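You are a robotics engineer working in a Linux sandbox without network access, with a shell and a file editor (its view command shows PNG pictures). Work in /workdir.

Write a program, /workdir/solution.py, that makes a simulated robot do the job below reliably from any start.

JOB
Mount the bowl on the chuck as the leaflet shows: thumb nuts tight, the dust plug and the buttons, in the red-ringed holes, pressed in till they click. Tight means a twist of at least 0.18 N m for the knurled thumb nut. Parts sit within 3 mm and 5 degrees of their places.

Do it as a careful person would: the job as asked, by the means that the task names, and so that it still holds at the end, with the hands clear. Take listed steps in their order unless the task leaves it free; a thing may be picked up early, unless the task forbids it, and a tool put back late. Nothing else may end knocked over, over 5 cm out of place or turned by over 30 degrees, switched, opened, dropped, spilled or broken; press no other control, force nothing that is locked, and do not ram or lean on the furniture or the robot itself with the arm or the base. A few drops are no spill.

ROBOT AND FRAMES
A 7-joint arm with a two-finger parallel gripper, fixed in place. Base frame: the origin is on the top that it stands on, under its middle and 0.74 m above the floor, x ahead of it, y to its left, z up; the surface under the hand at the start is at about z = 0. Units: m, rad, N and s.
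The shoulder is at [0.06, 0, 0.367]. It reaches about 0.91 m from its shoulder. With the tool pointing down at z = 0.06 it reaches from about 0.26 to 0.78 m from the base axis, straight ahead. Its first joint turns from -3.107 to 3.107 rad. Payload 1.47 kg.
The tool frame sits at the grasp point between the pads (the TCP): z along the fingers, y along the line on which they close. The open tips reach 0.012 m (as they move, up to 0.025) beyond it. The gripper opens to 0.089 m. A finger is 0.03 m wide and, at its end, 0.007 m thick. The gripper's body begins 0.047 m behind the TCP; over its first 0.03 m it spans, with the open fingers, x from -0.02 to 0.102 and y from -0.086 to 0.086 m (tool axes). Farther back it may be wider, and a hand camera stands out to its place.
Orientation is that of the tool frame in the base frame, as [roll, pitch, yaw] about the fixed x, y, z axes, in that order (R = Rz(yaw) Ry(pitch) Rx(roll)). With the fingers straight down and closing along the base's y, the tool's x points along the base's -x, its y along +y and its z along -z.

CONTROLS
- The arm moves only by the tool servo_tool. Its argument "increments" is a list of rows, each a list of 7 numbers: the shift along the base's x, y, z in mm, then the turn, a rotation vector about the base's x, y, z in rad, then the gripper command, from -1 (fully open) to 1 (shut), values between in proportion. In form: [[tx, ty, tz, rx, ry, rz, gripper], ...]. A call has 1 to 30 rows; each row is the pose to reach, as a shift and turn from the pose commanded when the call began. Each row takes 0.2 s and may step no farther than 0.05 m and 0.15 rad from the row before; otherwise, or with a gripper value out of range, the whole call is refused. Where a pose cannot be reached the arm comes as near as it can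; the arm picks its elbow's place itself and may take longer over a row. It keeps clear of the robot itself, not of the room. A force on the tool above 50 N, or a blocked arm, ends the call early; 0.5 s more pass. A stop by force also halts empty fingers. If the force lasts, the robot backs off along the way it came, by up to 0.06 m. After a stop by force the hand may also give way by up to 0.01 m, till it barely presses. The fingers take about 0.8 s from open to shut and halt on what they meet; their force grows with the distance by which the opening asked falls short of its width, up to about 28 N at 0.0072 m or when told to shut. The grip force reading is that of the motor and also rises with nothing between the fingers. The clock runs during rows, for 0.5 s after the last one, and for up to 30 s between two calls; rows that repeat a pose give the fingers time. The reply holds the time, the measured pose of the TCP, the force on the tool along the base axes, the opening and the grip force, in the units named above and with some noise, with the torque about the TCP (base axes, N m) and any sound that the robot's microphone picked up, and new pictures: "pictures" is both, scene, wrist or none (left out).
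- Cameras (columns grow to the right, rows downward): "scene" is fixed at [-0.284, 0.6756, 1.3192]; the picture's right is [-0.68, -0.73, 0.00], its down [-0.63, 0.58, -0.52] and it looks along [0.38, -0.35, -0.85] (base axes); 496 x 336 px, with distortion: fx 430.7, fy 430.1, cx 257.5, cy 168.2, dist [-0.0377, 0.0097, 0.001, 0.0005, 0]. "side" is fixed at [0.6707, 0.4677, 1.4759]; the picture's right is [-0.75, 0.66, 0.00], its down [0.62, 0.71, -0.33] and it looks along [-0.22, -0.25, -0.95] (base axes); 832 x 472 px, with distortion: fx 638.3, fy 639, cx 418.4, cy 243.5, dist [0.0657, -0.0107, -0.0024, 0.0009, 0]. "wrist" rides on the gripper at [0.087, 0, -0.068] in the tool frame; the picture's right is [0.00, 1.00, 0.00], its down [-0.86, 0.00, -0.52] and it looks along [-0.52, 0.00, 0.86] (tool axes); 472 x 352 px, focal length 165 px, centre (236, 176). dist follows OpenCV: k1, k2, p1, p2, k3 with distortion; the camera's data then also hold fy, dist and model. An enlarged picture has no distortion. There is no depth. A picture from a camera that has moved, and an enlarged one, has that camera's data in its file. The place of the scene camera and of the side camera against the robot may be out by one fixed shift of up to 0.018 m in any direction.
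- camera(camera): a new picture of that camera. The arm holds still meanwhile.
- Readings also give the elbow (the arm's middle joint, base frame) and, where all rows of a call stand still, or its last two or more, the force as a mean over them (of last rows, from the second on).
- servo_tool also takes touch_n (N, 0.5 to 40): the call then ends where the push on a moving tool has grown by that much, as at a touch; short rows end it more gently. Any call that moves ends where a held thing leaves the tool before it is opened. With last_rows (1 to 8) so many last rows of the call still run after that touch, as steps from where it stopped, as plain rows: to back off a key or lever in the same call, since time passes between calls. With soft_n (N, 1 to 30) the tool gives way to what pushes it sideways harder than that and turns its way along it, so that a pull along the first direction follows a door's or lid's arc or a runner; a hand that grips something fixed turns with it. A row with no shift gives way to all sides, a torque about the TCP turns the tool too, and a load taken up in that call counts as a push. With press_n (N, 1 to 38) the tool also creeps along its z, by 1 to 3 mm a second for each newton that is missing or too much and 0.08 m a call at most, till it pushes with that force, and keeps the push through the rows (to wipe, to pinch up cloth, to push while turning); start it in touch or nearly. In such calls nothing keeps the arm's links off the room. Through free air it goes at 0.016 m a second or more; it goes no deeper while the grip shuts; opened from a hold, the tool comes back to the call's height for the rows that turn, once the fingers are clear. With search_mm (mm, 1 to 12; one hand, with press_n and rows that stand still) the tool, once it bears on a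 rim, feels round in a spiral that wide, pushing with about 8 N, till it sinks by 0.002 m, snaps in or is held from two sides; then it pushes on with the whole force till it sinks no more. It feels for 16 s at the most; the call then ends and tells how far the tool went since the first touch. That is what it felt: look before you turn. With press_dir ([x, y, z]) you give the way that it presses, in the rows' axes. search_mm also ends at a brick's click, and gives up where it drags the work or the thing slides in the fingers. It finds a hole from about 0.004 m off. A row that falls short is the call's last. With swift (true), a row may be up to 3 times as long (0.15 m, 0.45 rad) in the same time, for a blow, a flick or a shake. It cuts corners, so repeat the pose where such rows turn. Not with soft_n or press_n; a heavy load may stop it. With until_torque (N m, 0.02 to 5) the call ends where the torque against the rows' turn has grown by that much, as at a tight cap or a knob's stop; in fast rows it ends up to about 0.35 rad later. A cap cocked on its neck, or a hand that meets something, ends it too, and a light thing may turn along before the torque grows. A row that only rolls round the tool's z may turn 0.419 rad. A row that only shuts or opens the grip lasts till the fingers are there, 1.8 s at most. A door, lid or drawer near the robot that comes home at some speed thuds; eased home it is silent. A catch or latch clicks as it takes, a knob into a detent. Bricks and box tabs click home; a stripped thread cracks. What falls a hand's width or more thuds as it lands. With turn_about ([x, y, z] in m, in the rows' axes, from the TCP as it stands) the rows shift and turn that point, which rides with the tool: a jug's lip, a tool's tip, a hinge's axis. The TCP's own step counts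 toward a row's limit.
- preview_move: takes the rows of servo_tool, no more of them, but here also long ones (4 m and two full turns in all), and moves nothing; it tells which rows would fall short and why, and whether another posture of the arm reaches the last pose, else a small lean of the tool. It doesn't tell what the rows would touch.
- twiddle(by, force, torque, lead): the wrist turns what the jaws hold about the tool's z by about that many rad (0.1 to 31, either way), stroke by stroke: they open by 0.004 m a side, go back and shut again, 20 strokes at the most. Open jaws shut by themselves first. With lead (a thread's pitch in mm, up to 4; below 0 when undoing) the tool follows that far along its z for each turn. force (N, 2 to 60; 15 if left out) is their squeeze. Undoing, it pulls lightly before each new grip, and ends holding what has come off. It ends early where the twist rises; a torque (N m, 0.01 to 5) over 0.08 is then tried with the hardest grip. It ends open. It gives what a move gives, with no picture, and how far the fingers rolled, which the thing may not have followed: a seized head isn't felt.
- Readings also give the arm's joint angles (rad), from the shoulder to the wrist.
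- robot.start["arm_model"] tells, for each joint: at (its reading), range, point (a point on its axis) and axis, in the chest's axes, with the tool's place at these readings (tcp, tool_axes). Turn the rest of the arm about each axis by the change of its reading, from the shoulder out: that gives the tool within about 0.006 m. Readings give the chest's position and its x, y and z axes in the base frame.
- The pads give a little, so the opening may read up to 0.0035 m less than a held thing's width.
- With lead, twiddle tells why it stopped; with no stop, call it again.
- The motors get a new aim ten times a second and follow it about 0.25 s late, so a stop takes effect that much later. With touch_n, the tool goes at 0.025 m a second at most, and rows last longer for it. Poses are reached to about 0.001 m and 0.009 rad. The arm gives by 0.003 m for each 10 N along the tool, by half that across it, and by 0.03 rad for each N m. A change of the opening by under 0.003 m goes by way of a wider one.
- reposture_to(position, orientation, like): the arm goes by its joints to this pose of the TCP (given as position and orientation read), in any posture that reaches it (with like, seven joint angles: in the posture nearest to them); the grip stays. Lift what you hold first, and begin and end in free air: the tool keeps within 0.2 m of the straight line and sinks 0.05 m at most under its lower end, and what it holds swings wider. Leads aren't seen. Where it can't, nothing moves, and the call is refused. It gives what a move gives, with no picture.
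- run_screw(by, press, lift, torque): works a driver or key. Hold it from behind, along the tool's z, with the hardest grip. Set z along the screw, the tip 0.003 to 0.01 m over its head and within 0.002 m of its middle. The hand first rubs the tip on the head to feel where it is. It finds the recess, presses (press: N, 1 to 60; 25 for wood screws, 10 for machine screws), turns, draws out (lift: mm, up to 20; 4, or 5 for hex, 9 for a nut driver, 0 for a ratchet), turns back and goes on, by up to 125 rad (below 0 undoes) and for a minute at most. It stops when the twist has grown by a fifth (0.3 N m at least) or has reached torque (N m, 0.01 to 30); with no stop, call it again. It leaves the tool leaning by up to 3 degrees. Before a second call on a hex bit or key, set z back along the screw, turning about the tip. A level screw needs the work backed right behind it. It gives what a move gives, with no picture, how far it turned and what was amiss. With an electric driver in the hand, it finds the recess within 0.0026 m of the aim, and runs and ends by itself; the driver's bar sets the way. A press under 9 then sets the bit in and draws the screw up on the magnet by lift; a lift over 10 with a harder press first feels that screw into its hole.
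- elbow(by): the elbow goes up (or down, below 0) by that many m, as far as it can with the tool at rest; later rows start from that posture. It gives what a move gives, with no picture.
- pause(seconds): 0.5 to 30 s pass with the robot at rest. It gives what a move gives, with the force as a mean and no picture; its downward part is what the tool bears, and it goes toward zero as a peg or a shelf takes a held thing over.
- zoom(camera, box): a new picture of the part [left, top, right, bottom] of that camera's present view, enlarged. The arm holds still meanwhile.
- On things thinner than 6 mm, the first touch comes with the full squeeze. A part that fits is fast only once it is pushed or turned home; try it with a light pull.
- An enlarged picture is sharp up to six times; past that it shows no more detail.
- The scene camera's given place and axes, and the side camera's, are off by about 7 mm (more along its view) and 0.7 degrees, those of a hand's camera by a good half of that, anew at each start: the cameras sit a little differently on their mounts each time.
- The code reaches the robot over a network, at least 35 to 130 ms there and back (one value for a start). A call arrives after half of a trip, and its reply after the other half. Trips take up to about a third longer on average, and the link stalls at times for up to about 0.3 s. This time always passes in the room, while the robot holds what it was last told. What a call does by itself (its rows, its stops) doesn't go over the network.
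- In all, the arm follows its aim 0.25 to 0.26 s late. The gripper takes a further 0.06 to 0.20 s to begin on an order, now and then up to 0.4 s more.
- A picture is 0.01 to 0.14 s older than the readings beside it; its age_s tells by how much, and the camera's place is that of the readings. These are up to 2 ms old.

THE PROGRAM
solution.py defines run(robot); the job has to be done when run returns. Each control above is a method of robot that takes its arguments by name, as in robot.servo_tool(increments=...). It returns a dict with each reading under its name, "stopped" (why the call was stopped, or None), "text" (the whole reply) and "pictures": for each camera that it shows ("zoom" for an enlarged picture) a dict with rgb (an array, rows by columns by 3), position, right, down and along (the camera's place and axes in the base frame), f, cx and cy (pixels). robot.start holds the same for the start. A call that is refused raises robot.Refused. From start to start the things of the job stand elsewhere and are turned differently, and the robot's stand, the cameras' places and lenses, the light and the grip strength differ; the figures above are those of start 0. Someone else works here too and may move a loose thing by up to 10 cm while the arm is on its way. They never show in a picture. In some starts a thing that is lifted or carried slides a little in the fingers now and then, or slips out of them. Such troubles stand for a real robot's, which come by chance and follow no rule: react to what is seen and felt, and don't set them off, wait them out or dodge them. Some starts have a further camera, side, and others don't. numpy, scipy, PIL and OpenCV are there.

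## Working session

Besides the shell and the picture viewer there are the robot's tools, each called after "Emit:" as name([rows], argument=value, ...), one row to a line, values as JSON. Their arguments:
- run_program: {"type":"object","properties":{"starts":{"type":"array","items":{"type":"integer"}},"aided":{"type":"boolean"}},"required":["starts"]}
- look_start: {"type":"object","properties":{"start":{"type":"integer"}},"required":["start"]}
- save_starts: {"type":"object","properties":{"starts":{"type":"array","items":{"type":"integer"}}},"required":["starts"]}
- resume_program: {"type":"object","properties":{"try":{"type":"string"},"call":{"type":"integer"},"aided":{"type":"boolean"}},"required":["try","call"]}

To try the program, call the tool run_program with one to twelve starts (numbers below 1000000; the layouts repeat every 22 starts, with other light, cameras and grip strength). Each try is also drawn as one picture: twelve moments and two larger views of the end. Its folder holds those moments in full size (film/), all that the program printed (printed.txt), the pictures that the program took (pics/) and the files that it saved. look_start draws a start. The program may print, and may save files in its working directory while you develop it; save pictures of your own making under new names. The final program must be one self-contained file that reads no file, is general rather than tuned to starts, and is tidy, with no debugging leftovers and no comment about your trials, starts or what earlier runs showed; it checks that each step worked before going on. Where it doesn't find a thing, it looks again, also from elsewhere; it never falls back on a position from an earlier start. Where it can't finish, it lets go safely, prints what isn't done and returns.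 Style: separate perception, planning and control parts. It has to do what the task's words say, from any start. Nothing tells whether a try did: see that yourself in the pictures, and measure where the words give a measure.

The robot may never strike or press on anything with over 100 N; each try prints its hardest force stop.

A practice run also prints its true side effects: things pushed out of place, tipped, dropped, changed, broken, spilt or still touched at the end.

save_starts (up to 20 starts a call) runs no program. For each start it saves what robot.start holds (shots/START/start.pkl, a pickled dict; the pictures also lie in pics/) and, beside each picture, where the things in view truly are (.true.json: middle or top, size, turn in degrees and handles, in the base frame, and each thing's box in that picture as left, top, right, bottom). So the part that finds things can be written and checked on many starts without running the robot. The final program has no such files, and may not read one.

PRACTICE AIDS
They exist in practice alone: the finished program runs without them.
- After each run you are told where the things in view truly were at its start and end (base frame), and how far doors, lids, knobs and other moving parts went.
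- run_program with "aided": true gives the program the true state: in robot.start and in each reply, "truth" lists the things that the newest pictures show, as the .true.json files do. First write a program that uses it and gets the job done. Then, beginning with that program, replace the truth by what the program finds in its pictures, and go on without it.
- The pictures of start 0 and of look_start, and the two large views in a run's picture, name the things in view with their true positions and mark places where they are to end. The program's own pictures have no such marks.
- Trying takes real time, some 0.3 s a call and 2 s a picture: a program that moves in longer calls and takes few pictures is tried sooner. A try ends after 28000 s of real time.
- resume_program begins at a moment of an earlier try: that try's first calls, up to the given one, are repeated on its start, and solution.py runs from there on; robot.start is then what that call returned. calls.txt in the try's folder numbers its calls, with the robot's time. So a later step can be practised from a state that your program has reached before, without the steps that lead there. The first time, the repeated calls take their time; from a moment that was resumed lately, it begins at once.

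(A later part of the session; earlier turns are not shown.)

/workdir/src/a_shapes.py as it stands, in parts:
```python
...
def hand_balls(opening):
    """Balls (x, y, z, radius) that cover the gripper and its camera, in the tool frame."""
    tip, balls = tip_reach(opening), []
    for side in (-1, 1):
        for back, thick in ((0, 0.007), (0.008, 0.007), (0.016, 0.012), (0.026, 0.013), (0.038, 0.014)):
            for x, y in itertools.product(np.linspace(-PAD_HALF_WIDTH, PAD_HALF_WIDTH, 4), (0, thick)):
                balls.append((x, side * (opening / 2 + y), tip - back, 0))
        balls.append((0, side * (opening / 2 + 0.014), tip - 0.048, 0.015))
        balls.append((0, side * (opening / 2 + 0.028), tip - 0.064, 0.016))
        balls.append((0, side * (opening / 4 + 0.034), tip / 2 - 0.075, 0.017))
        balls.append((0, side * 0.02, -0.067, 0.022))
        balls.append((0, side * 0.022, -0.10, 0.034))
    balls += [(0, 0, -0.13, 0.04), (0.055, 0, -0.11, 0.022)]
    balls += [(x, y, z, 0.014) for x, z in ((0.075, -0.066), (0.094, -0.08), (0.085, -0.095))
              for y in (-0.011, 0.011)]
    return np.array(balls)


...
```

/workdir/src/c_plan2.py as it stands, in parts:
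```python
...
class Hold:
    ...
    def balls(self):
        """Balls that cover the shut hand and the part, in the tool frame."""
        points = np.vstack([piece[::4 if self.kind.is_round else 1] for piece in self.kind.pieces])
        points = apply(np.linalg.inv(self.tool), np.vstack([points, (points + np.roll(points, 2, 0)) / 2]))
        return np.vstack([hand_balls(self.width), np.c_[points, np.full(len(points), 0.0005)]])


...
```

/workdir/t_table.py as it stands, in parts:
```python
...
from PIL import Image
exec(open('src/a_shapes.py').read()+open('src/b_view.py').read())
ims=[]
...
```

```bash
cd /workdir && cat t32.py; cat t28.py; cat t29.py; cat t30.py; ls runs | tail -30
```

```text
from dset import *
D=pickle.load(open('runs/031_start0/data.pkl','rb')); ch=Chain(load(0)['start']); ims=[]
grid=len(sys.argv)<2
for k,d in enumerate(D):
    v=View(d['pic']); im=cv2.resize(v.rgb,None,fx=1,fy=1); hb=hand_balls(d['o']); off=np.array([27,14])
    im=np.clip(255*(im/255.)**.6,0,255).astype(np.uint8)
    P=lambda p: tuple(np.round(v.project(apply(d['tool'],p))+off).astype(int).tolist())
    if grid:
      for a in np.arange(-.1,.121,.01):
        for z in np.arange(-.17,.031,.01):
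            p=(a,0,z) if k%2==0 else (0,a,z); big=round(a*100)%5==0 and round(z*100)%5==0
            cv2.circle(im,P(p),3 if big else 1,(255,0,0) if big else (0,255,0),-1)
    else:
      for b in hb: cv2.circle(im,P(b[:3]),int(b[3]/v.pixel_size(apply(d['tool'],b[:3]))),(0,255,0),1)
    ims.append(im)
sheet(ims,2)
from dset import *
D=load(0); ch=Chain(D['start']); print(ch.low,ch.high)
def report(q,opening,tag=''):
    T=ch.tool_poses(q); hb=hand_balls(opening); c=carried(T,hb)[0]
    out=[]
    for i,s in enumerate(STAND):
        d=s.distance(c)-hb[:,3]; out.append((d.min(),'hand%s-stand%d'%(np.round(hb[d.argmin()],3),i)))
    L=ch.links(q[None])[0]; ac=np.array([apply(L[int(b[0])],b[1:4]) for b in ARM_BALLS]); r=ARM_BALLS[:,4]; ln=ARM_BALLS[:,0]
    for i,s in enumerate(STAND):
        d=np.where(ln>=(4 if i==3 else 1),s.distance(ac)-r,1); out.append((d.min(),'arm%d(l%d)-stand%d'%(d.argmin(),ln[d.argmin()],i)))
    for j in np.nonzero(ln<=2)[0]:
        d=np.linalg.norm(c-ac[j],axis=1)-hb[:,3]-r[j]; out.append((d.min(),'hand%s-arm%d'%(np.round(hb[d.argmin()],3),j)))
        d=np.where(ln>=4,np.linalg.norm(ac-ac[j],axis=1)-r-r[j],1); out.append((d.min(),'arm%d(l%d)-arm%d'%(d.argmin(),ln[d.argmin()],j)))
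    print(tag,np.round(q,2),'; '.join('%.1f %s'%(1e3*d,n) for d,n in sorted(out)[:3]))
if __name__=='__main__':
  for tag,q,p,o in [('6',[1.9,-0.58,-1.62,2.82,2.47,-0.69,-1.92],[0.1674,0.0281,0.0647],.042),('12',[0.95,0.3,-0.99,2.72,-2.76,-0.65,2.73],[0.1639,0.0158,0.0604],.035),('16',[1.15,-0.45,-1.04,2.79,2.52,-0.69,0.66],[0.2383,-0.0304,0.1425],.03),('0',[-1.3,0.79,0.74,2.21,-0.35,1.62,-2.74],[0.16,-0.0602,0.0388],.034)]:
    q=np.array(q); T=ch.tool_poses(q)[0]; T[:3,3]=p; q2,ok=ch.solve(T,q[None]); report(q,o,tag+' hover'); report(q2[0],o,tag); print(T[:3,:3].T.round(2).tolist())
from dset import *
import re,collections
D0=load(0); ch=Chain(D0['start'])
D=[d for f in glob.glob('runs/028_*/data.pkl') for d in pickle.load(open(f,'rb')) if 'tools' in d]
S=[]
for d in D:
    m=re.search(r"row (\d+): the arm would meet",d['reply']['text'])
    if not m and 'short' in d['reply']['text']: continue
    n=int(m.group(1)) if m else 31
    q=d['q'][None]; qs=[d['q']]
    for T in d['tools'][:n]:
        q,ok=ch.solve(T,q); qs.append(q[0])
    S.append(dict(qs=np.array(qs),o=d['o'],stop=bool(m),text=d['reply']['text']))
pickle.dump(S,open('tmp/selfS.pkl','wb')); print(len(S))
from dset import *
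import collections
D0=load(0); ch=Chain(D0['start']); S=pickle.load(open('tmp/selfS.pkl','rb'))
def groups(qs,o):
    T=ch.tool_poses(qs); hb=hand_balls(o); c=carried(T,hb)
    part=np.where(hb[:,3]==0,'finger',np.where(hb[:,0]>.06,'cam',np.where(hb[:,2]>-.063,'knuckle','body')))
    L=ch.links(qs); ln=ARM_BALLS[:,0].astype(int); r=ARM_BALLS[:,4]
    M=L[:,ln]; ac=np.einsum('nkab,kb->nka',M[...,:3,:3],ARM_BALLS[:,1:4])+M[...,:3,3]
    P=np.concatenate([c,ac[:,ln>=3]],1); R=np.r_[hb[:,3],r[ln>=3]]; names=np.r_[part,['l%d'%l for l in ln[ln>=3]]]
    out={}
    for i,s in enumerate(STAND):
        d=s.distance(P)-R
        for n in set(names): out[n,'stand%d'%i]=d[:,names==n].min(1)
    for l in (0,1,2):
        d=(np.linalg.norm(P[:,:,None]-ac[:,None,ln==l],axis=-1)-r[ln==l]).min(2)-R
        for n in set(names):
            if n!='l3' and (n,l)!=('l4',2): out[n,'link%d'%l]=d[:,names==n].min(1)
    return out
if __name__=='__main__':
  stop=collections.defaultdict(list); ok=collections.defaultdict(list)
  for s in S:
    g=groups(s['qs'],s['o']); 
    if s['stop']:
        k=min(g,key=lambda k:g[k][-1]); stop[k].append(1e3*(g[k][-1]+g[k][-2])/2)
        for k in g: ok[k].append(1e3*g[k][:-1].min())
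    else:
        for k in g: ok[k].append(1e3*g[k].min())
  for k in sorted(ok):
    o=np.sort(ok[k])
    if o[0]<12 or stop[k]: print(k,'stops n=%d'%len(stop[k]),np.percentile(stop[k],[0,25,50,75,100]).round() if stop[k] else '','least passed',o[:6].round())
023_start7
024_start2
025_start2
025_start3
025_start4
025_start5
025_start7
025_start8
026_start13
026_start15
026_start3
026_start5
026_start8
026_start9
027_start0
027_start1
027_start10
027_start11
027_start12
027_start14
027_start16
027_start2
027_start5
027_start6
027_start8
028_start1
028_start14
029_start0
030_start0
031_start0
```

```bash
cd /workdir && cat devh.py; cat devself.py; cat t7.py; cat lg.sh; cat pics.py
```

```text
def main(job):
    arm = job.arm; r = arm.robot; cam = View(r.start['pictures']['side']); ch = arm.chain
    p = np.array([.45, .15, .62]); s = (p - cam.position) / np.linalg.norm(p - cam.position)
    z = np.array([1., -.3, 0]); z -= s * (z @ s); z /= np.linalg.norm(z)
    for k, o in ((0, .035), (1, .035), (2, .035), (3, .089)):
        T = shift(*p); T[:3, :3] = np.c_[np.cross(s, z), s, z]; T = T @ spin(k * np.pi / 2) @ shift(z=.08)
        qs, _ = ch.postures_for(T[None], True); q = qs[np.argmin(Router.length(qs, arm.posture))]
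        arm.open_to(o); arm.swing(q)
        c = cam.project(p); v = r.zoom(camera='side', box=[c[0] - 120, c[1] - 68, c[0] + 120, c[1] + 68])
        DATA.append(dict(pic=v['pictures']['zoom'], tool=arm.tool, q=arm.posture, o=arm.opening))
def main(job):
    job.learn_scene(); arm, pl = job.arm, job.planner; ch = arm.chain; rng = np.random.default_rng(int(abs(arm.tool[0, 3]) * 1e4))
    own = Space(ch, [], []); own.FAR = .06
    def selfgap(q, o): 
        b = hand_balls(o); T = ch.tool_poses(q); return np.minimum(own.hand_gaps(T, b), own.arm_gaps(q, b))
    done = 0
    while done < 45:
        o = rng.choice([.0, .035, .089]); low = rng.random() < .6
        p = np.r_[ARM_FOOT + polar(rng.uniform(.1, .3), rng.uniform(-1.7, 1.9)), rng.uniform(.12, .16) if low else rng.uniform(.14, .35)]
        T = shift(*p) @ tool_down(rng.uniform(-3.2, 3.2), rng.choice([0, 0, -.35, .35, .7, 1.1]))
        b = hand_balls(o)
        if pl.space(floor=True).hand_gaps(T[None], b)[0] < .025: continue
        ways = [w for w in pl.followable([Way(T[None], 0, opening=o)], arm.posture, b) if .025 < selfgap(w.posture[None], o)[0] < .055]
        if not ways or job.travel(ways[:2]) is None: continue
        done += 1; n = 0; q0 = arm.posture; a = arm.aim
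        for _ in range(60):
            m = rng.normal(0, 1, 3); m *= .085 / np.linalg.norm(m); t = rng.normal(0, .25, 3) * (rng.random() < .5)
            if rng.random() < .15: m, t = np.zeros(3), a[:3, 2] * rng.choice([-1.8, 1.8])
            sh = np.arange(1, 31) / 30
            tools = np.array([pose(a[:3, 3] + s * m, s * t) @ shift(*-a[:3, 3]) @ a for s in sh])
            qs, q = [], q0[None]
            for x in tools[2::3]:
                q, ok = ch.solve(x, q); qs.append(q[0])
            if not ok[0] or ch.room_to_limits(np.array(qs)).min() < .03 or selfgap(np.array(qs), o).min() > .012 or tools[-1, 2, 3] < .02: continue
            g = float(np.clip(1 - 2 * o / FULL_OPENING, -1, 1))
            r = arm.robot.preview_move(increments=[[*map(float, 1000 * s * m), *map(float, s * t), g] for s in sh])
            DATA.append(dict(q=q0, tools=tools, o=o, opening=arm.opening, reply={k: v for k, v in r.items() if k not in ('pictures', 'truth')}))
            n += 1
            if n == 10: break
from dset import *
import json
NM={'bowl jaw':JAW,'knurled thumb nut':NUT,'red dust plug':PLUG,'rubber button':BUTTON,'upturned cherry bowl':BOWL,'peg board':PEG_BOARD}
def desc(w):
    g=w.poses[len(w.poses)//2]; return 'ends %s cost %.1f tilt %.2f open %.0f side %.0f/%.0f q %s'%(w.hold.ends,w.cost,np.arccos(min(1,-g[2,2]))*np.sign(g[2,0]),(w.opening-w.hold.width)*1e3,1e3*np.linalg.norm(w.poses[1]-g),1e3*np.linalg.norm(w.poses[3]-g),np.round(w.posture,1))
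def scene_of(s):
    D=full(s); sc=Scene(D['tm'],chuck_solids(D['C'])+leaflet_solids(find_leaflet(D['S'],D['tm'])))
    for v in D['S']+D['V']: sc.note(v)
    groups={}
    for t,v,T,w in D['P']: groups.setdefault((t['name'],*t['centre']),[t,[]])[1].append(v)
    for t,vs in groups.values():
        th,m=measure(vs,Thing(NM[t['name']],shift(*t['centre'][:2])),.015)
        sc.things=[u for u in sc.things if not(u.kind is th.kind and np.linalg.norm(u.spot[:2,3]-th.spot[:2,3])<.025)]+[th]
    return D,sc
if __name__=='__main__':
  for s in map(int,sys.argv[1:]):
    D,sc=scene_of(s); ch=Chain(D['start']); pl=Planner(ch,sc); q=np.array([0,0,0,2,0,1.1,0])
    print('start',s,[len(sc.loose(k)) for k in KINDS],D['C'][:2,3])
    for seat in seats_on(D['C']):
        L=sc.loose(seat.kind)
        if not L: print('  none',seat.kind.name); sc.mounted.append(seat); continue
        th=L[0]; t0=time.time()
        for n in range(4):
            w=pl.take(th,seat,q)
            if not w: print('  NO WAY',th.kind.name,th.stance,th.spot[:2,3]); break
            w=w[0]; sc.things.remove(th); odd=w.hold.ends!='seated' or w.cost>3
            if odd: print('  ',th.kind.name,th.stance,th.spot[:2,3],desc(w))
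            if w.hold.ends=='seated':
                p=pl.seat(seat,[w.hold],q)
                if odd or not p: print('      seat',desc(p[0]) if p else None)
                break
            p=pl.put_down(th,w.hold,q)
            if not p: print('  NO PUT'); break
            th=p[0].thing; sc.things.append(th); print('      put',th.spot[:2,3],desc(p[0]))
        if th in sc.things: sc.things.remove(th)
        sc.mounted.append(seat)
    print('  last dt %.1f'%(time.time()-t0))
#!/bin/bash
# lg.sh run from to [width]
awk -v a=$2 -v b=$3 '{ if ($1 ~ /^[0-9]+$/) n=$1; if (n>=a && n<=b) print }' runs/$1/log.txt | grep -v ' zoom ' | sed "s/servo_tool //; s/reposture_to/rep/; s/'touch_n': /t/; s/the force on the tool changed by as much as was asked.*the com/TOUCH/; s/stopped in row/row/; s/, {})/)/; s/'press_dir': \[0, 0, -1\], //; s/ M \[[^]]*\]//; s/, /,/g" | cut -c1-${4:-190}
import sys,glob,re
from dset import *
def zoomfiles(run):
    calls=[int(l.split()[0]) for l in open(f'runs/{run}/log.txt') if ' zoom ' in l[:12]]
    files=sorted(glob.glob(f'runs/{run}/pics/*_zoom.png'),key=lambda f:int(f.split('/')[-1].split('_')[0]))
    assert len(calls)==len(files),(len(calls),len(files))
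    return dict(zip(calls,files))
if __name__=='__main__':
    ims=[]
    for a in sys.argv[1:]:
        if '_' in a: Z=zoomfiles(a); continue
        c=int(a); c=min(k for k in Z if k>=c)
        im=np.array(Image.open(Z[c]).convert('RGB')); cv2.putText(im,str(c),(5,22),0,.7,(0,255,0),2); ims.append(im)
    sheet(ims,4,size=(378,282))
```

```bash
cd /workdir && cp -r src src_bak1 && python - <<'E'
import re
p='src/a_shapes.py'; s=open(p).read()
old=s[s.index("        balls.append((0, side * (opening / 2 + 0.014)"):s.index("    return np.array(balls)\n")]
new='''        balls += [(0, side * y, z, radius) for y, z, radius in (
            (opening / 2 + 0.014, tip - 0.048, 0.015), (opening / 2 + 0.028, tip - 0.064, 0.016),
            (0.39 * opening + 0.043, -0.033 - 0.43 * opening, 0.013), (opening / 4 + 0.034, tip / 2 - 0.075, 0.017),
            (0.012, -0.067, 0.024), (0.03, -0.067, 0.024), (0.021, -0.10, 0.036), (0.014, -0.135, 0.041),
            (0.046, -0.167, 0.012))]
        balls += [(x, side * y, z, radius) for x, y, z, radius in (
            (-0.042, 0.008, -0.092, 0.018), (-0.042, 0.008, -0.11, 0.018),
            (0.075, 0.011, -0.066, 0.014), (0.094, 0.011, -0.08, 0.014), (0.085, 0.011, -0.095, 0.014))]
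    balls.append((0.055, 0, -0.11, 0.022))
'''
open(p,'w').write(s.replace(old,new))
E
cat dset.py | head -40; python t32.py x
```

```text
import pickle,time,glob,sys
from PIL import Image
exec(''.join(open(f).read() for f in sorted(glob.glob('src/[abc]_*.py'))))
np.set_printoptions(precision=4,suppress=True,linewidth=170)
SETS={int(f.split('start')[1].split('/')[0]):f for f in glob.glob('runs/01[678]_start*/data.pkl')}
def load(s):
    D=pickle.load(open(SETS[s],'rb')); D['cast']=View(D['start']['pictures']['wrist']); return D
def sheet(ims,cols,name='tmp/m.png',size=None):
    if size: ims=[cv2.resize(i,size,interpolation=cv2.INTER_AREA) for i in ims]
    ims=list(ims)+[ims[0]*0]*(-len(ims)%cols)
    Image.fromarray(np.vstack([np.hstack(ims[i:i+cols]) for i in range(0,len(ims),cols)])).save(name)
def full(s):
    D=load(s); S=[View(p,D['cast']) for tag,p,*_ in D['shots'] if tag=='survey']; D['fixed']=[View(p) for k,p in D['start']['pictures'].items() if k!='wrist']
    tm=TableMap(S+D['fixed']); V=[View(p,D['cast']) for tag,p,*_ in D['shots'] if tag=='chuck']
    mount=np.linalg.inv(pose(D['start']['position'],Rotation.from_euler('xyz',D['start']['orientation']).as_rotvec()))@D['cast'].given
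    for v,x in zip(S+V,D['shots']): v.frame=v.given=x[2]@mount
    f=f'tmp/calb{s}.pkl'
    try: C,seat=pickle.load(open(f,'rb'))
    except: C,seat=calibrate(V+S,find_chuck(S,tm)); pickle.dump((C,seat),open(f,'wb'))
    P=[(tag[1],View(p,D['cast']),T,w) for tag,p,T,w,q in D['shots'] if tag[0]=='part']
    for p in P: p[1].given=p[2]@mount
    for v in S+V+[p[1] for p in P]: v.frame=v.given@seat
    for v,(tag,p,T,w,q) in zip(S+V+[p[1] for p in P],D['shots']): v.hidden=v.silhouette([x.outline() for x in STAND]+[apply(T,x) for x in hand_pieces(w)])
    D.update(S=S,V=V,P=P,C=C,seat=seat,tm=TableMap(S+D['fixed'])); return D
```

View /workdir/tmp/m.png

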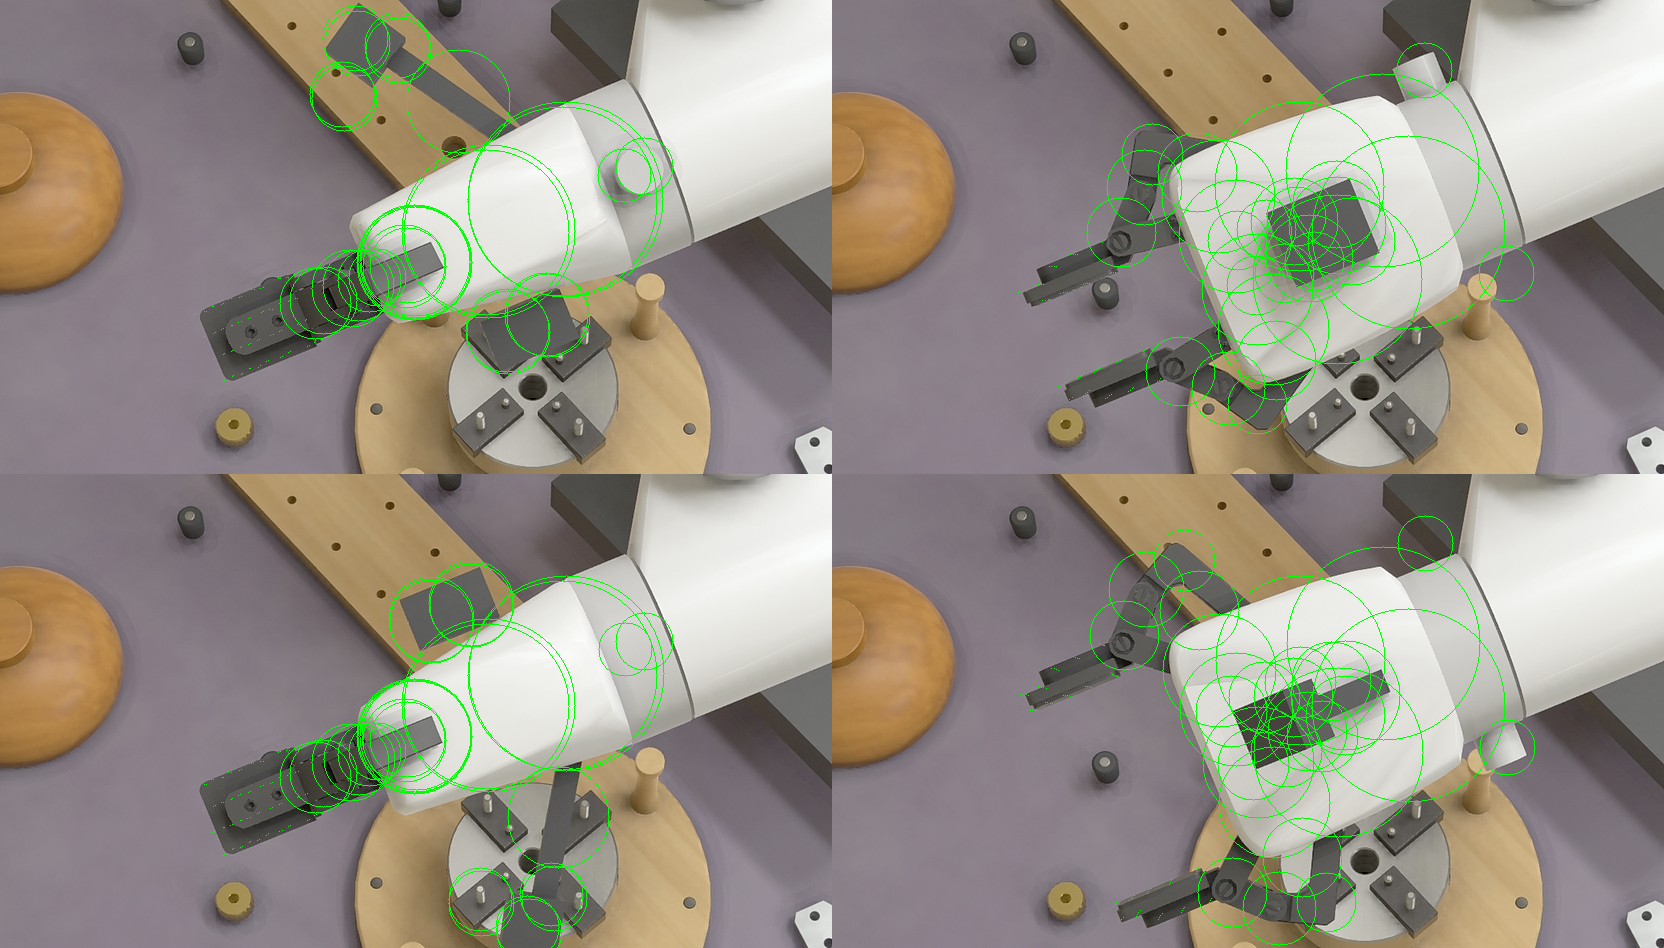

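```bash
cd /workdir && python - <<'E'
p='src/a_shapes.py'; s=open(p).read()
s=s.replace('''            (-0.042, 0.008, -0.092, 0.018), (-0.042, 0.008, -0.11, 0.018),
''','''            (-0.016, 0.043, -0.052, 0.008), (0.016, 0.043, -0.052, 0.008),
            (-0.042, 0.008, -0.092, 0.018), (-0.042, 0.008, -0.11, 0.018),
''')
open(p,'w').write(s)
E
python t30.py; python t28.py
```

```text
(np.str_('body'), 'link0') stops n=19 [-1.  1.  5. 10. 14.] least passed [1. 1. 1. 2. 2. 2.]
(np.str_('body'), 'link1') stops n=3 [-16. -13. -10.  -7.  -5.] least passed [-21. -20. -18. -15. -10. -10.]
(np.str_('body'), 'stand0') stops n=0  least passed [-1.  6. 11. 11. 12. 15.]
(np.str_('body'), 'stand3') stops n=20 [ 3.  9. 14. 14. 16.] least passed [4. 5. 5. 6. 7. 7.]
(np.str_('body'), 'stand5') stops n=6 [2. 5. 8. 8. 9.] least passed [3. 3. 3. 5. 6. 7.]
(np.str_('cam'), 'link0') stops n=26 [-6.  1.  7. 13. 16.] least passed [-5. -2. -2. -2. -2. -0.]
(np.str_('cam'), 'link1') stops n=9 [-14.  -2.   0.   3.   8.] least passed [-33. -33. -26. -21. -13. -11.]
(np.str_('cam'), 'stand0') stops n=1 [-7. -7. -7. -7. -7.] least passed [-6.  1.  4. 10. 18. 27.]
(np.str_('cam'), 'stand2') stops n=1 [11. 11. 11. 11. 11.] least passed [12. 14. 22. 22. 35. 48.]
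(np.str_('cam'), 'stand3') stops n=26 [-4.  4.  8. 13. 18.] least passed [-3. -1. -0.  1.  1.  2.]
(np.str_('cam'), 'stand5') stops n=5 [-1.  1.  4. 11. 11.] least passed [ 0.  3.  6.  6.  9. 13.]
(np.str_('finger'), 'link0') stops n=1 [7. 7. 7. 7. 7.] least passed [ 7.  8.  9. 17. 17. 18.]
(np.str_('finger'), 'link1') stops n=1 [-1. -1. -1. -1. -1.] least passed [-15.  -7.  -1.   3.   6.  11.]
(np.str_('finger'), 'stand0') stops n=47 [-4.  1.  2.  3. 11.] least passed [-4. -1. -0. -0.  0.  0.]
(np.str_('finger'), 'stand2') stops n=1 [18. 18. 18. 18. 18.] least passed [17. 17. 18. 19. 19. 20.]
(np.str_('finger'), 'stand3') stops n=5 [ 1.  3.  9. 12. 18.] least passed [ 2.  4.  7. 10. 10. 13.]
(np.str_('finger'), 'stand4') stops n=1 [-6. -6. -6. -6. -6.] least passed [-5. 37. 49. 50. 56. 59.]
(np.str_('finger'), 'stand5') stops n=0  least passed [ 5. 13. 15. 15. 16. 17.]
(np.str_('knuckle'), 'link0') stops n=12 [-2.  6.  8. 12. 18.] least passed [-0.  3.  5.  7.  7.  7.]
(np.str_('knuckle'), 'link1') stops n=2 [-19. -13.  -7.  -0.   6.] least passed [-25. -24. -20. -18. -17. -10.]
(np.str_('knuckle'), 'stand0') stops n=3 [-3. -2. -2. -1. -0.] least passed [-7. -6. -3. -2. -1. -1.]
(np.str_('knuckle'), 'stand2') stops n=2 [14. 14. 14. 14. 14.] least passed [13. 14. 15. 21. 22. 23.]
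(np.str_('knuckle'), 'stand3') stops n=17 [ 1.  8. 10. 11. 13.] least passed [2. 4. 4. 6. 7. 7.]
(np.str_('knuckle'), 'stand4') stops n=0  least passed [ 9. 26. 42. 46. 48. 50.]
(np.str_('knuckle'), 'stand5') stops n=1 [7. 7. 7. 7. 7.] least passed [ 8.  8.  9.  9. 10. 11.]
(np.str_('l3'), 'stand4') stops n=0  least passed [ -1.  20.  74.  74. 103. 139.]
(np.str_('l3'), 'stand5') stops n=6 [-47. -21. -18. -18. -18.] least passed [-75. -70. -63. -57. -47. -46.]
(np.str_('l4'), 'link0') stops n=2 [-7. -4. -0.  3.  7.] least passed [-7.  1.  3.  4.  4.  5.]
(np.str_('l4'), 'link1') stops n=1 [-12. -12. -12. -12. -12.] least passed [-37. -35. -34. -28. -25. -24.]
(np.str_('l4'), 'stand0') stops n=0  least passed [-1. 16. 23. 25. 36. 37.]
(np.str_('l4'), 'stand2') stops n=0  least passed [-31.  31.  36.  37.  48.  49.]
(np.str_('l4'), 'stand3') stops n=1 [-3. -3. -3. -3. -3.] least passed [-47. -29.  -2.   0.   9.  16.]
(np.str_('l4'), 'stand5') stops n=4 [-19. -17. -16. -13.  -7.] least passed [-21. -18. -18. -15. -12.  -7.]
(np.str_('l5'), 'link0') stops n=9 [-5.  2.  5.  6. 16.] least passed [-4.  0.  0.  2.  2.  4.]
(np.str_('l5'), 'link1') stops n=6 [-42. -35. -21.  -5.   5.] least passed [-42. -34. -33. -26. -24. -18.]
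(np.str_('l5'), 'stand0') stops n=3 [-15. -12.  -9.   3.  14.] least passed [-35. -14.  -6.  -5.  12.  16.]
(np.str_('l5'), 'stand1') stops n=0  least passed [-2. 52. 65. 69. 75. 85.]
(np.str_('l5'), 'stand2') stops n=0  least passed [-23.  14.  26.  70.  73.  76.]
(np.str_('l5'), 'stand3') stops n=0  least passed [-11.   8.  10.  11.  21.  23.]
(np.str_('l5'), 'stand5') stops n=11 [-15. -14. -11.  -5.   2.] least passed [-14. -13. -13. -12. -12. -11.]
(np.str_('l6'), 'link0') stops n=1 [4. 4. 4. 4. 4.] least passed [3. 5. 8. 8. 9. 9.]
(np.str_('l6'), 'link1') stops n=0  least passed [-10.  -8.  -0.   4.   7.   9.]
(np.str_('l6'), 'stand5') stops n=0  least passed [ 7.  8.  9. 11. 17. 19.]
[-3.0543 -2.0246 -3.0543 -0.0524 -3.0543 -1.6581 -3.0543] [3.0543 2.0595 3.0543 3.1591 3.0543 3.1067 3.0543]
6 hover [ 1.9  -0.58 -1.62  2.82  2.47 -0.69 -1.92] 10.0 hand[-0.015  0.028  0.024  0.   ]-stand0; 17.6 hand[-0.015  0.028  0.024  0.   ]-stand2; 27.8 hand[-0.042  0.008 -0.092  0.018]-stand3
6 [ 2.36 -0.58 -2.09  2.82  2.24 -0.45 -1.72] 6.7 hand[-0.015  0.033  0.008  0.   ]-stand0; 14.5 hand[-0.015  0.028  0.024  0.   ]-stand1; 25.3 hand[-0.016  0.043 -0.052  0.008]-stand2
[[0.92, -0.25, -0.3], [-0.26, -0.97, 0.0], [-0.29, 0.08, -0.95]]
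12 hover [ 0.95  0.3  -0.99  2.72 -2.76 -0.65  2.73] 16.3 hand[-0.015  0.024  0.024  0.   ]-stand0; 24.7 hand[-0.015  0.018  0.024  0.   ]-stand2; 33.9 hand[-0.042  0.008 -0.092  0.018]-stand3
12 [ 0.6   0.53 -0.71  2.74 -2.4  -0.46  2.31] 11.1 hand[-0.015  0.03   0.008  0.   ]-stand0; 16.4 hand[-0.015  0.018  0.024  0.   ]-stand1; 26.4 hand[-0.042  0.008 -0.092  0.018]-stand3
[[0.94, -0.0, -0.34], [-0.0, -1.0, 0.0], [-0.34, -0.0, -0.94]]
16 hover [ 1.15 -0.45 -1.04  2.79  2.52 -0.69  0.66] 19.1 hand[ 0.094  0.011 -0.08   0.014]-stand3; 33.8 hand[ 0.094  0.011 -0.08   0.014]-arm0; 67.3 hand[ 0.085  0.011 -0.095  0.014]-arm1
16 [ 1.3  -0.33 -1.23  2.8   2.52 -0.54  0.63] 20.6 hand[ 0.094  0.011 -0.08   0.014]-stand3; 50.0 hand[ 0.085  0.011 -0.095  0.014]-arm0; 74.7 hand[ 0.075  0.011 -0.066  0.014]-stand2
[[-1.0, -0.0, 0.0], [-0.0, 1.0, 0.0], [-0.0, 0.0, -1.0]]
0 hover [-1.3   0.79  0.74  2.21 -0.35  1.62 -2.74] 54.0 hand[ 0.005 -0.024  0.025  0.   ]-stand0; 94.5 hand[0.015 0.017 0.025 0.   ]-stand2; 103.9 hand[-0.015 -0.024  0.025  0.   ]-stand1
0 [-1.28  0.95  0.58  2.34 -0.51  1.35 -2.67] 8.7 hand[ 0.015 -0.03  -0.001  0.   ]-stand0; 15.5 hand[ 0.015 -0.024  0.025  0.   ]-stand1; 61.6 hand[0.015 0.017 0.025 0.   ]-stand2
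[[-0.31, 0.18, 0.93], [0.5, 0.87, -0.0], [-0.81, 0.46, -0.36]]
```

```bash
cd /workdir && for r in runs/02[0-7]_*; do n=$(grep -c "not in the fingers" $r/log.txt 2>/dev/null); s=$(grep -c "   slid" $r/log.txt 2>/dev/null); c=$(grep -c "== take" $r/log.txt 2>/dev/null); echo "$r drops $n slid $s takes $c"; done | awk '$3>0||$5>0'; for r in runs/027_*; do grep -n -B3 "not in the fingers" $r/log.txt | grep -v " zoom " | cut -c1-200 | sed "s|^|$(basename $r) |"; done
```

```text
runs/021_start1 drops 1 slid 0 takes 21
runs/022_start7 drops  slid  takes 
runs/023_start7 drops  slid  takes 
runs/024_start2 drops  slid  takes 
runs/025_start2 drops 1 slid 6 takes 32
runs/025_start3 drops 0 slid 2 takes 17
runs/025_start4 drops 0 slid 6 takes 18
runs/025_start5 drops 0 slid 9 takes 31
runs/025_start7 drops 1 slid 9 takes 22
runs/025_start8 drops 0 slid 2 takes 29
runs/026_start9 drops 1 slid 0 takes 29
runs/027_start0 drops 0 slid 1 takes 34
runs/027_start10 drops 0 slid 1 takes 27
runs/027_start12 drops 0 slid 1 takes 37
runs/027_start14 drops 4 slid 2 takes 15
runs/027_start2 drops 2 slid 1 takes 24
027_start14 425-325 1003s servo_tool (2, [0.0, 0.0, 0.0], 1.0, {}) -> [-0.1807, 0.3814, 0.0322] F [0.07, -0.17, 0.1] M [-0.02, -0.05, -0.03] w 25.6 g28  
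027_start14 426-326 1005s servo_tool (8, [0.0, 0.0, 40.0], 1.0, {}) -> [-0.1799, 0.3804, 0.072] F [-0.3, 0.5, 0.4] M [0.0, -0.03, 0.04] w 0.0 g23  
027_start14 427-327 1006s servo_tool (6, [0.0, 0.0, 60.5], 1.0, {}) -> [-0.1802, 0.381, 0.0723] F [-0.7, 1.3, 1.6] M [-0.07, -0.03, -0.01] w 0.0 g23 stopped in row 1: the held thing left the tool; the commanded p
027_start14 428:!! setback: the thumb nut is not in the fingers thumb nut upright [-0.1804  0.3811]
027_start14 --
027_start14 448-343 1030s servo_tool (2, [0.0, 0.0, 0.0], 1.0, {}) -> [-0.1457, 0.3743, 0.0305] F [-0.27, 0.05, 0.0] M [0.02, 0.0, 0.01] w 25.5 g28  
027_start14 449-344 1032s servo_tool (9, [0.0, 0.0, 40.0], 1.0, {}) -> [-0.1459, 0.3743, 0.0567] F [-0.1, 0.1, 0.2] M [-0.05, -0.04, -0.02] w 0.0 g22 stopped in row 8: the held thing left the tool; the commanded 
027_start14 450-345 1034s servo_tool (7, [0.5, -0.2, 74.4], 1.0, {}) -> [-0.1452, 0.3729, 0.131] F [0.3, 0.2, 0.9] M [0.01, 0.04, 0.03] w 0.0 g22  
027_start14 451:!! setback: the thumb nut is not in the fingers thumb nut lying [-0.1554  0.3758]
027_start14 --
027_start14 474-== put_down upright
027_start14 475-   posture differs [ 1.42  0.36  0.43  2.22  0.76  0.21 -1.08]
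027_start14 476-364 1065s reposture_to [ 1.29  0.64  0.26  1.66  0.76  1.06 -1.86] -> [-0.0928, 0.5372, 0.1826] F [0.6, -0.3, 0.1] M [0.01, 0.07, 0.02] w 0.0 g23 the held thing left the tool; the commanded pose i
027_start14 477:!! setback: the thumb nut is not in the fingers thumb nut lying [-0.1567  0.3754]
027_start14 --
027_start14 498-381 1088s servo_tool (6, [0.0, 0.0, 60.5], 1.0, {}) -> [-0.1085, 0.4759, 0.1318] F [-0.1, 1.2, -0.6] M [0.01, 0.01, -0.03] w 26.0 g28  
027_start14 499-== fit thumb nut upright [0.284  0.3299]
027_start14 500-382 1091s reposture_to [ 0.98  0.03 -0.    2.49 -0.    0.62  0.45] -> [0.2838, 0.3293, 0.1781] F [-0.1, -1.0, 0.4] M [0.02, 0.01, -0.02] w 0.3 g23 the held thing left the tool; the commanded pose 
027_start14 501:!! setback: the thumb nut is not in the fingers thumb nut upright [-0.1089  0.4764]
027_start2 311-240 368s servo_tool (2, [0.0, 0.0, 0.0], 1.0, {}) -> [0.1978, 0.2946, 0.0271] F [-0.13, -0.04, 0.51] M [0.08, 0.03, -0.01] w 30.0 g28  
027_start2 312-241 370s servo_tool (9, [0.0, 0.0, 40.0], 1.0, {}) -> [0.1973, 0.2949, 0.0667] F [0.2, 0.3, -1.4] M [0.1, 0.05, 0.0] w 30.0 g28  
027_start2 313-242 373s servo_tool (6, [0.0, 0.0, 60.5], 1.0, {}) -> [0.1974, 0.294, 0.1274] F [-0.3, 0.3, -0.2] M [-0.01, 0.01, -0.01] w 0.0 g18 stopped in row 6: the held thing left the tool; the commanded pos
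027_start2 314:!! setback: the jaw is not in the fingers jaw upright [0.2116 0.2711]
027_start2 --
027_start2 811-620 2052s servo_tool (6, [0.0, 0.0, 60.5], 1.0, {}) -> [0.0262, -0.4594, 0.1429] F [-0.4, -0.4, 0.2] M [-0.01, 0.0, 0.01] w 18.2 g28  
027_start2 812-== fit button upright [ 0.2445 -0.0981]
027_start2 813-621 2054s reposture_to [-0.5  -0.36 -0.    2.81  0.01  1.04  0.02] -> [0.2457, -0.0981, 0.1877] F [-0.4, -0.2, 0.1] M [-0.03, 0.03, -0.01] w 0.0 g22 the held thing left the tool; the commanded pos
027_start2 814:!! setback: the button is not in the fingers button upright [ 0.0258 -0.4576]
```

```bash
cd /workdir && cat devr.py; cat devdrop.py; ./lg.sh 027_start14 380 395 170 | head -30; ./lg.sh 027_start2 618 630 170 | head; tail -3 runs/027_start14/calls.txt; grep -n "" runs/027_start14/calls.txt | sed -n 380,386p
```

```text
def run_(robot):
    r = robot
    print(r.start['position'], r.start['joint angles'])
    for k in range(3):
        x = r.servo_tool(increments=[[-0.81 * i, .46 * i, -.36 * i, 0, 0, 0, .22] for i in range(1, 8)], touch_n=4)
        print(x['position'], x['force'], x['moment'], x['joint angles'], x['stopped'])
        if x['stopped']: break
    x = r.servo_tool(increments=[[-0.81 * 1.5, .46 * 1.5, -.36 * 1.5, 0, 0, 0, .22]] * 4, pictures='both'); print(x['text'])
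    r.zoom(camera='wrist', box=[150, 100, 320, 230])
    try: r.camera(camera='side')
    except Exception as e: print(e)

def main(job):
    job.chuck = job.learn_scene(); job.seats = seats_on(job.chuck); arm = job.arm
    rng = np.random.default_rng(int(1e4 * abs(job.chuck[1, 3])))
    thing = None
    for n in range(30):
        kind = NUT if n < 22 else PLUG if n < 26 else BUTTON
        if thing not in job.scene.things or thing.kind is not kind:
            if not job.scene.loose(kind): job.search(kind)
            thing = min(job.scene.loose(kind), key=lambda t: (t.failures, abs(np.linalg.norm(t.spot[:2, 3] - ARM_FOOT) - .45)))
        try:
            job.inspect(thing); was = thing.stance
            job.take(thing, job.seats_of(kind)[0])
            if job.hold.ends != 'seated': thing = job.put_down(); continue
            ways = job.planner.put_down(thing, replace(job.hold, ends='upright'), arm.posture)
            way = job.travel(ways)
            spot = way.thing.spot[:3, 3]; tilt = rng.choice([0.3, 0.6, 0.9, 1.1, -0.35]); h = bearing(arm.tool[:, 0])
            goal = shift(*spot + (0.05 + 0.03 * rng.random() + 0.03 * (tilt > .8)) * UP) @ tool_down(h, tilt)
            arm.move(shift(z=arm.aim[2, 3] - goal[2, 3]) @ goal, touch_n=5); arm.move(goal, touch_n=5); job.let_go(0.05); log('   dropped', tilt)
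            arm.rise_to(0.13); job.look_round(spot + .01 * UP)
            thing = min(job.scene.loose(kind), key=lambda t: np.linalg.norm(t.spot[:3, 3] - spot), default=None)
        except Setback as e:
            job.recover(thing, e); thing = None
380 1086s (8,[0.0,0.0,40.0],1.0) -> [-0.1092,0.4763,0.0717] F [-0.4,-0.1,-0.3] w 26.0 g28  
381 1088s (6,[0.0,0.0,60.5],1.0) -> [-0.1085,0.4759,0.1318] F [-0.1,1.2,-0.6] w 26.0 g28  
== fit thumb nut upright [0.284  0.3299]
382 1091s rep [ 0.98  0.03 -0.    2.49 -0.    0.62  0.45] -> [0.2838,0.3293,0.1781] F [-0.1,-1.0,0.4] w 0.3 g23 the held thing left the tool; the commanded pose is now th
!! setback: the thumb nut is not in the fingers thumb nut upright [-0.1089  0.4764]
   no way
== search thumb nut
   no way
   no way
383 1124s rep [ 1.76 -1.46 -0.82  2.51 -0.25  1.32 -1.6 ] -> [0.2251,0.2182,0.4615] F [0.0,-0.5,-0.2] w 0.3 g23  
384 1126s rep [ 2.86 -1.71 -0.47  2.96  0.16  1.65 -1.02] -> [-0.0827,-0.0185,0.3631] F [-0.7,0.5,0.8] w 0.3 g22  
385 1128s rep [ 2.71 -1.05  0.31  2.85  0.27  1.34 -1.8 ] -> [-0.1473,0.0105,0.302] F [0.0,0.0,-0.3] w 0.3 g23  
386 1129s (1,[0.0,0.0,0.0],-1.0) -> [-0.1471,0.0105,0.3017] F [-0.01,0.04,0.05] w 88.9 g0  
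   no way
388 1151s rep [ 2.71 -0.62  0.09  3.02  0.07  0.74 -0.63] -> [-0.1608,0.0851,0.1877] F [-1.1,-0.4,0.1] w 88.9 g0  
   no way
   no way
   no way
   no way
   no way
   no way
   no way
   no way
   posture differs [ 1.74 -1.36  0.18  2.75 -2.11 -1.23  2.56]
390 1186s rep [ 2.94 -1.82  0.22  3.07  0.09  0.9   0.67] -> [-0.1917,0.0319,0.4503] F [0.1,0.5,0.5] w 88.9 g0  
391 1192s rep [ 2.69 -1.42 -0.57  2.73  0.29  1.86 -1.2 ] -> [-0.0499,0.0055,0.423] F [-1.3,-0.8,0.0] w 88.9 g0  
REFUSED rep it found no way there; nothing moved
392 1193s rep [ 2.61 -1.39 -0.78  2.64  0.12  1.92 -1.05] -> [-0.0112,0.0601,0.4119] F [-0.2,0.0,-0.4] w 88.9 g0  
REFUSED rep it found no way there; nothing moved
REFUSED rep it found no way there; nothing moved
618 2047s (2,[0.0,0.0,0.0],1.0) -> [0.0258,-0.4592,0.0423] F [-0.02,-0.03,0.26] w 18.2 g28  
619 2050s (9,[0.0,0.0,40.0],1.0) -> [0.0258,-0.4589,0.0829] F [-0.8,0.1,-0.3] w 18.2 g28  
620 2052s (6,[0.0,0.0,60.5],1.0) -> [0.0262,-0.4594,0.1429] F [-0.4,-0.4,0.2] w 18.2 g28  
== fit button upright [ 0.2445 -0.0981]
621 2054s rep [-0.5  -0.36 -0.    2.81  0.01  1.04  0.02] -> [0.2457,-0.0981,0.1877] F [-0.4,-0.2,0.1] w 0.0 g22 the held thing left the tool; the commanded pose is now t
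!! setback: the button is not in the fingers button upright [ 0.0258 -0.4576]
622 2058s rep [-0.3  -0.53  0.    2.86  0.    0.82  2.63] -> [0.3229,-0.0819,0.2218] F [0.2,-0.3,0.1] w 0.0 g23  
623 2060s (1,[0.0,0.0,0.0],-1.0) -> [0.3228,-0.0819,0.2217] F [-0.36,-0.03,-0.03] w 88.8 g0  
== inspect button upright [ 0.3776 -0.6502]
625 2064s rep [-1.1   0.83 -0.    1.42 -0.    0.89  0.16] -> [0.3529,-0.5726,0.1243] F [0.0,0.1,-0.1] w 88.8 g0  
475 1373.2 s reposture_to
476 1373.2 s zoom
477 1376.3 s servo_tool
380:380 1086.3 s servo_tool
381:381 1088.1 s servo_tool
382:382 1091.2 s reposture_to
383:383 1124.3 s reposture_to
384:384 1126.2 s reposture_to
385:385 1127.8 s reposture_to
386:386 1129.4 s servo_tool
```

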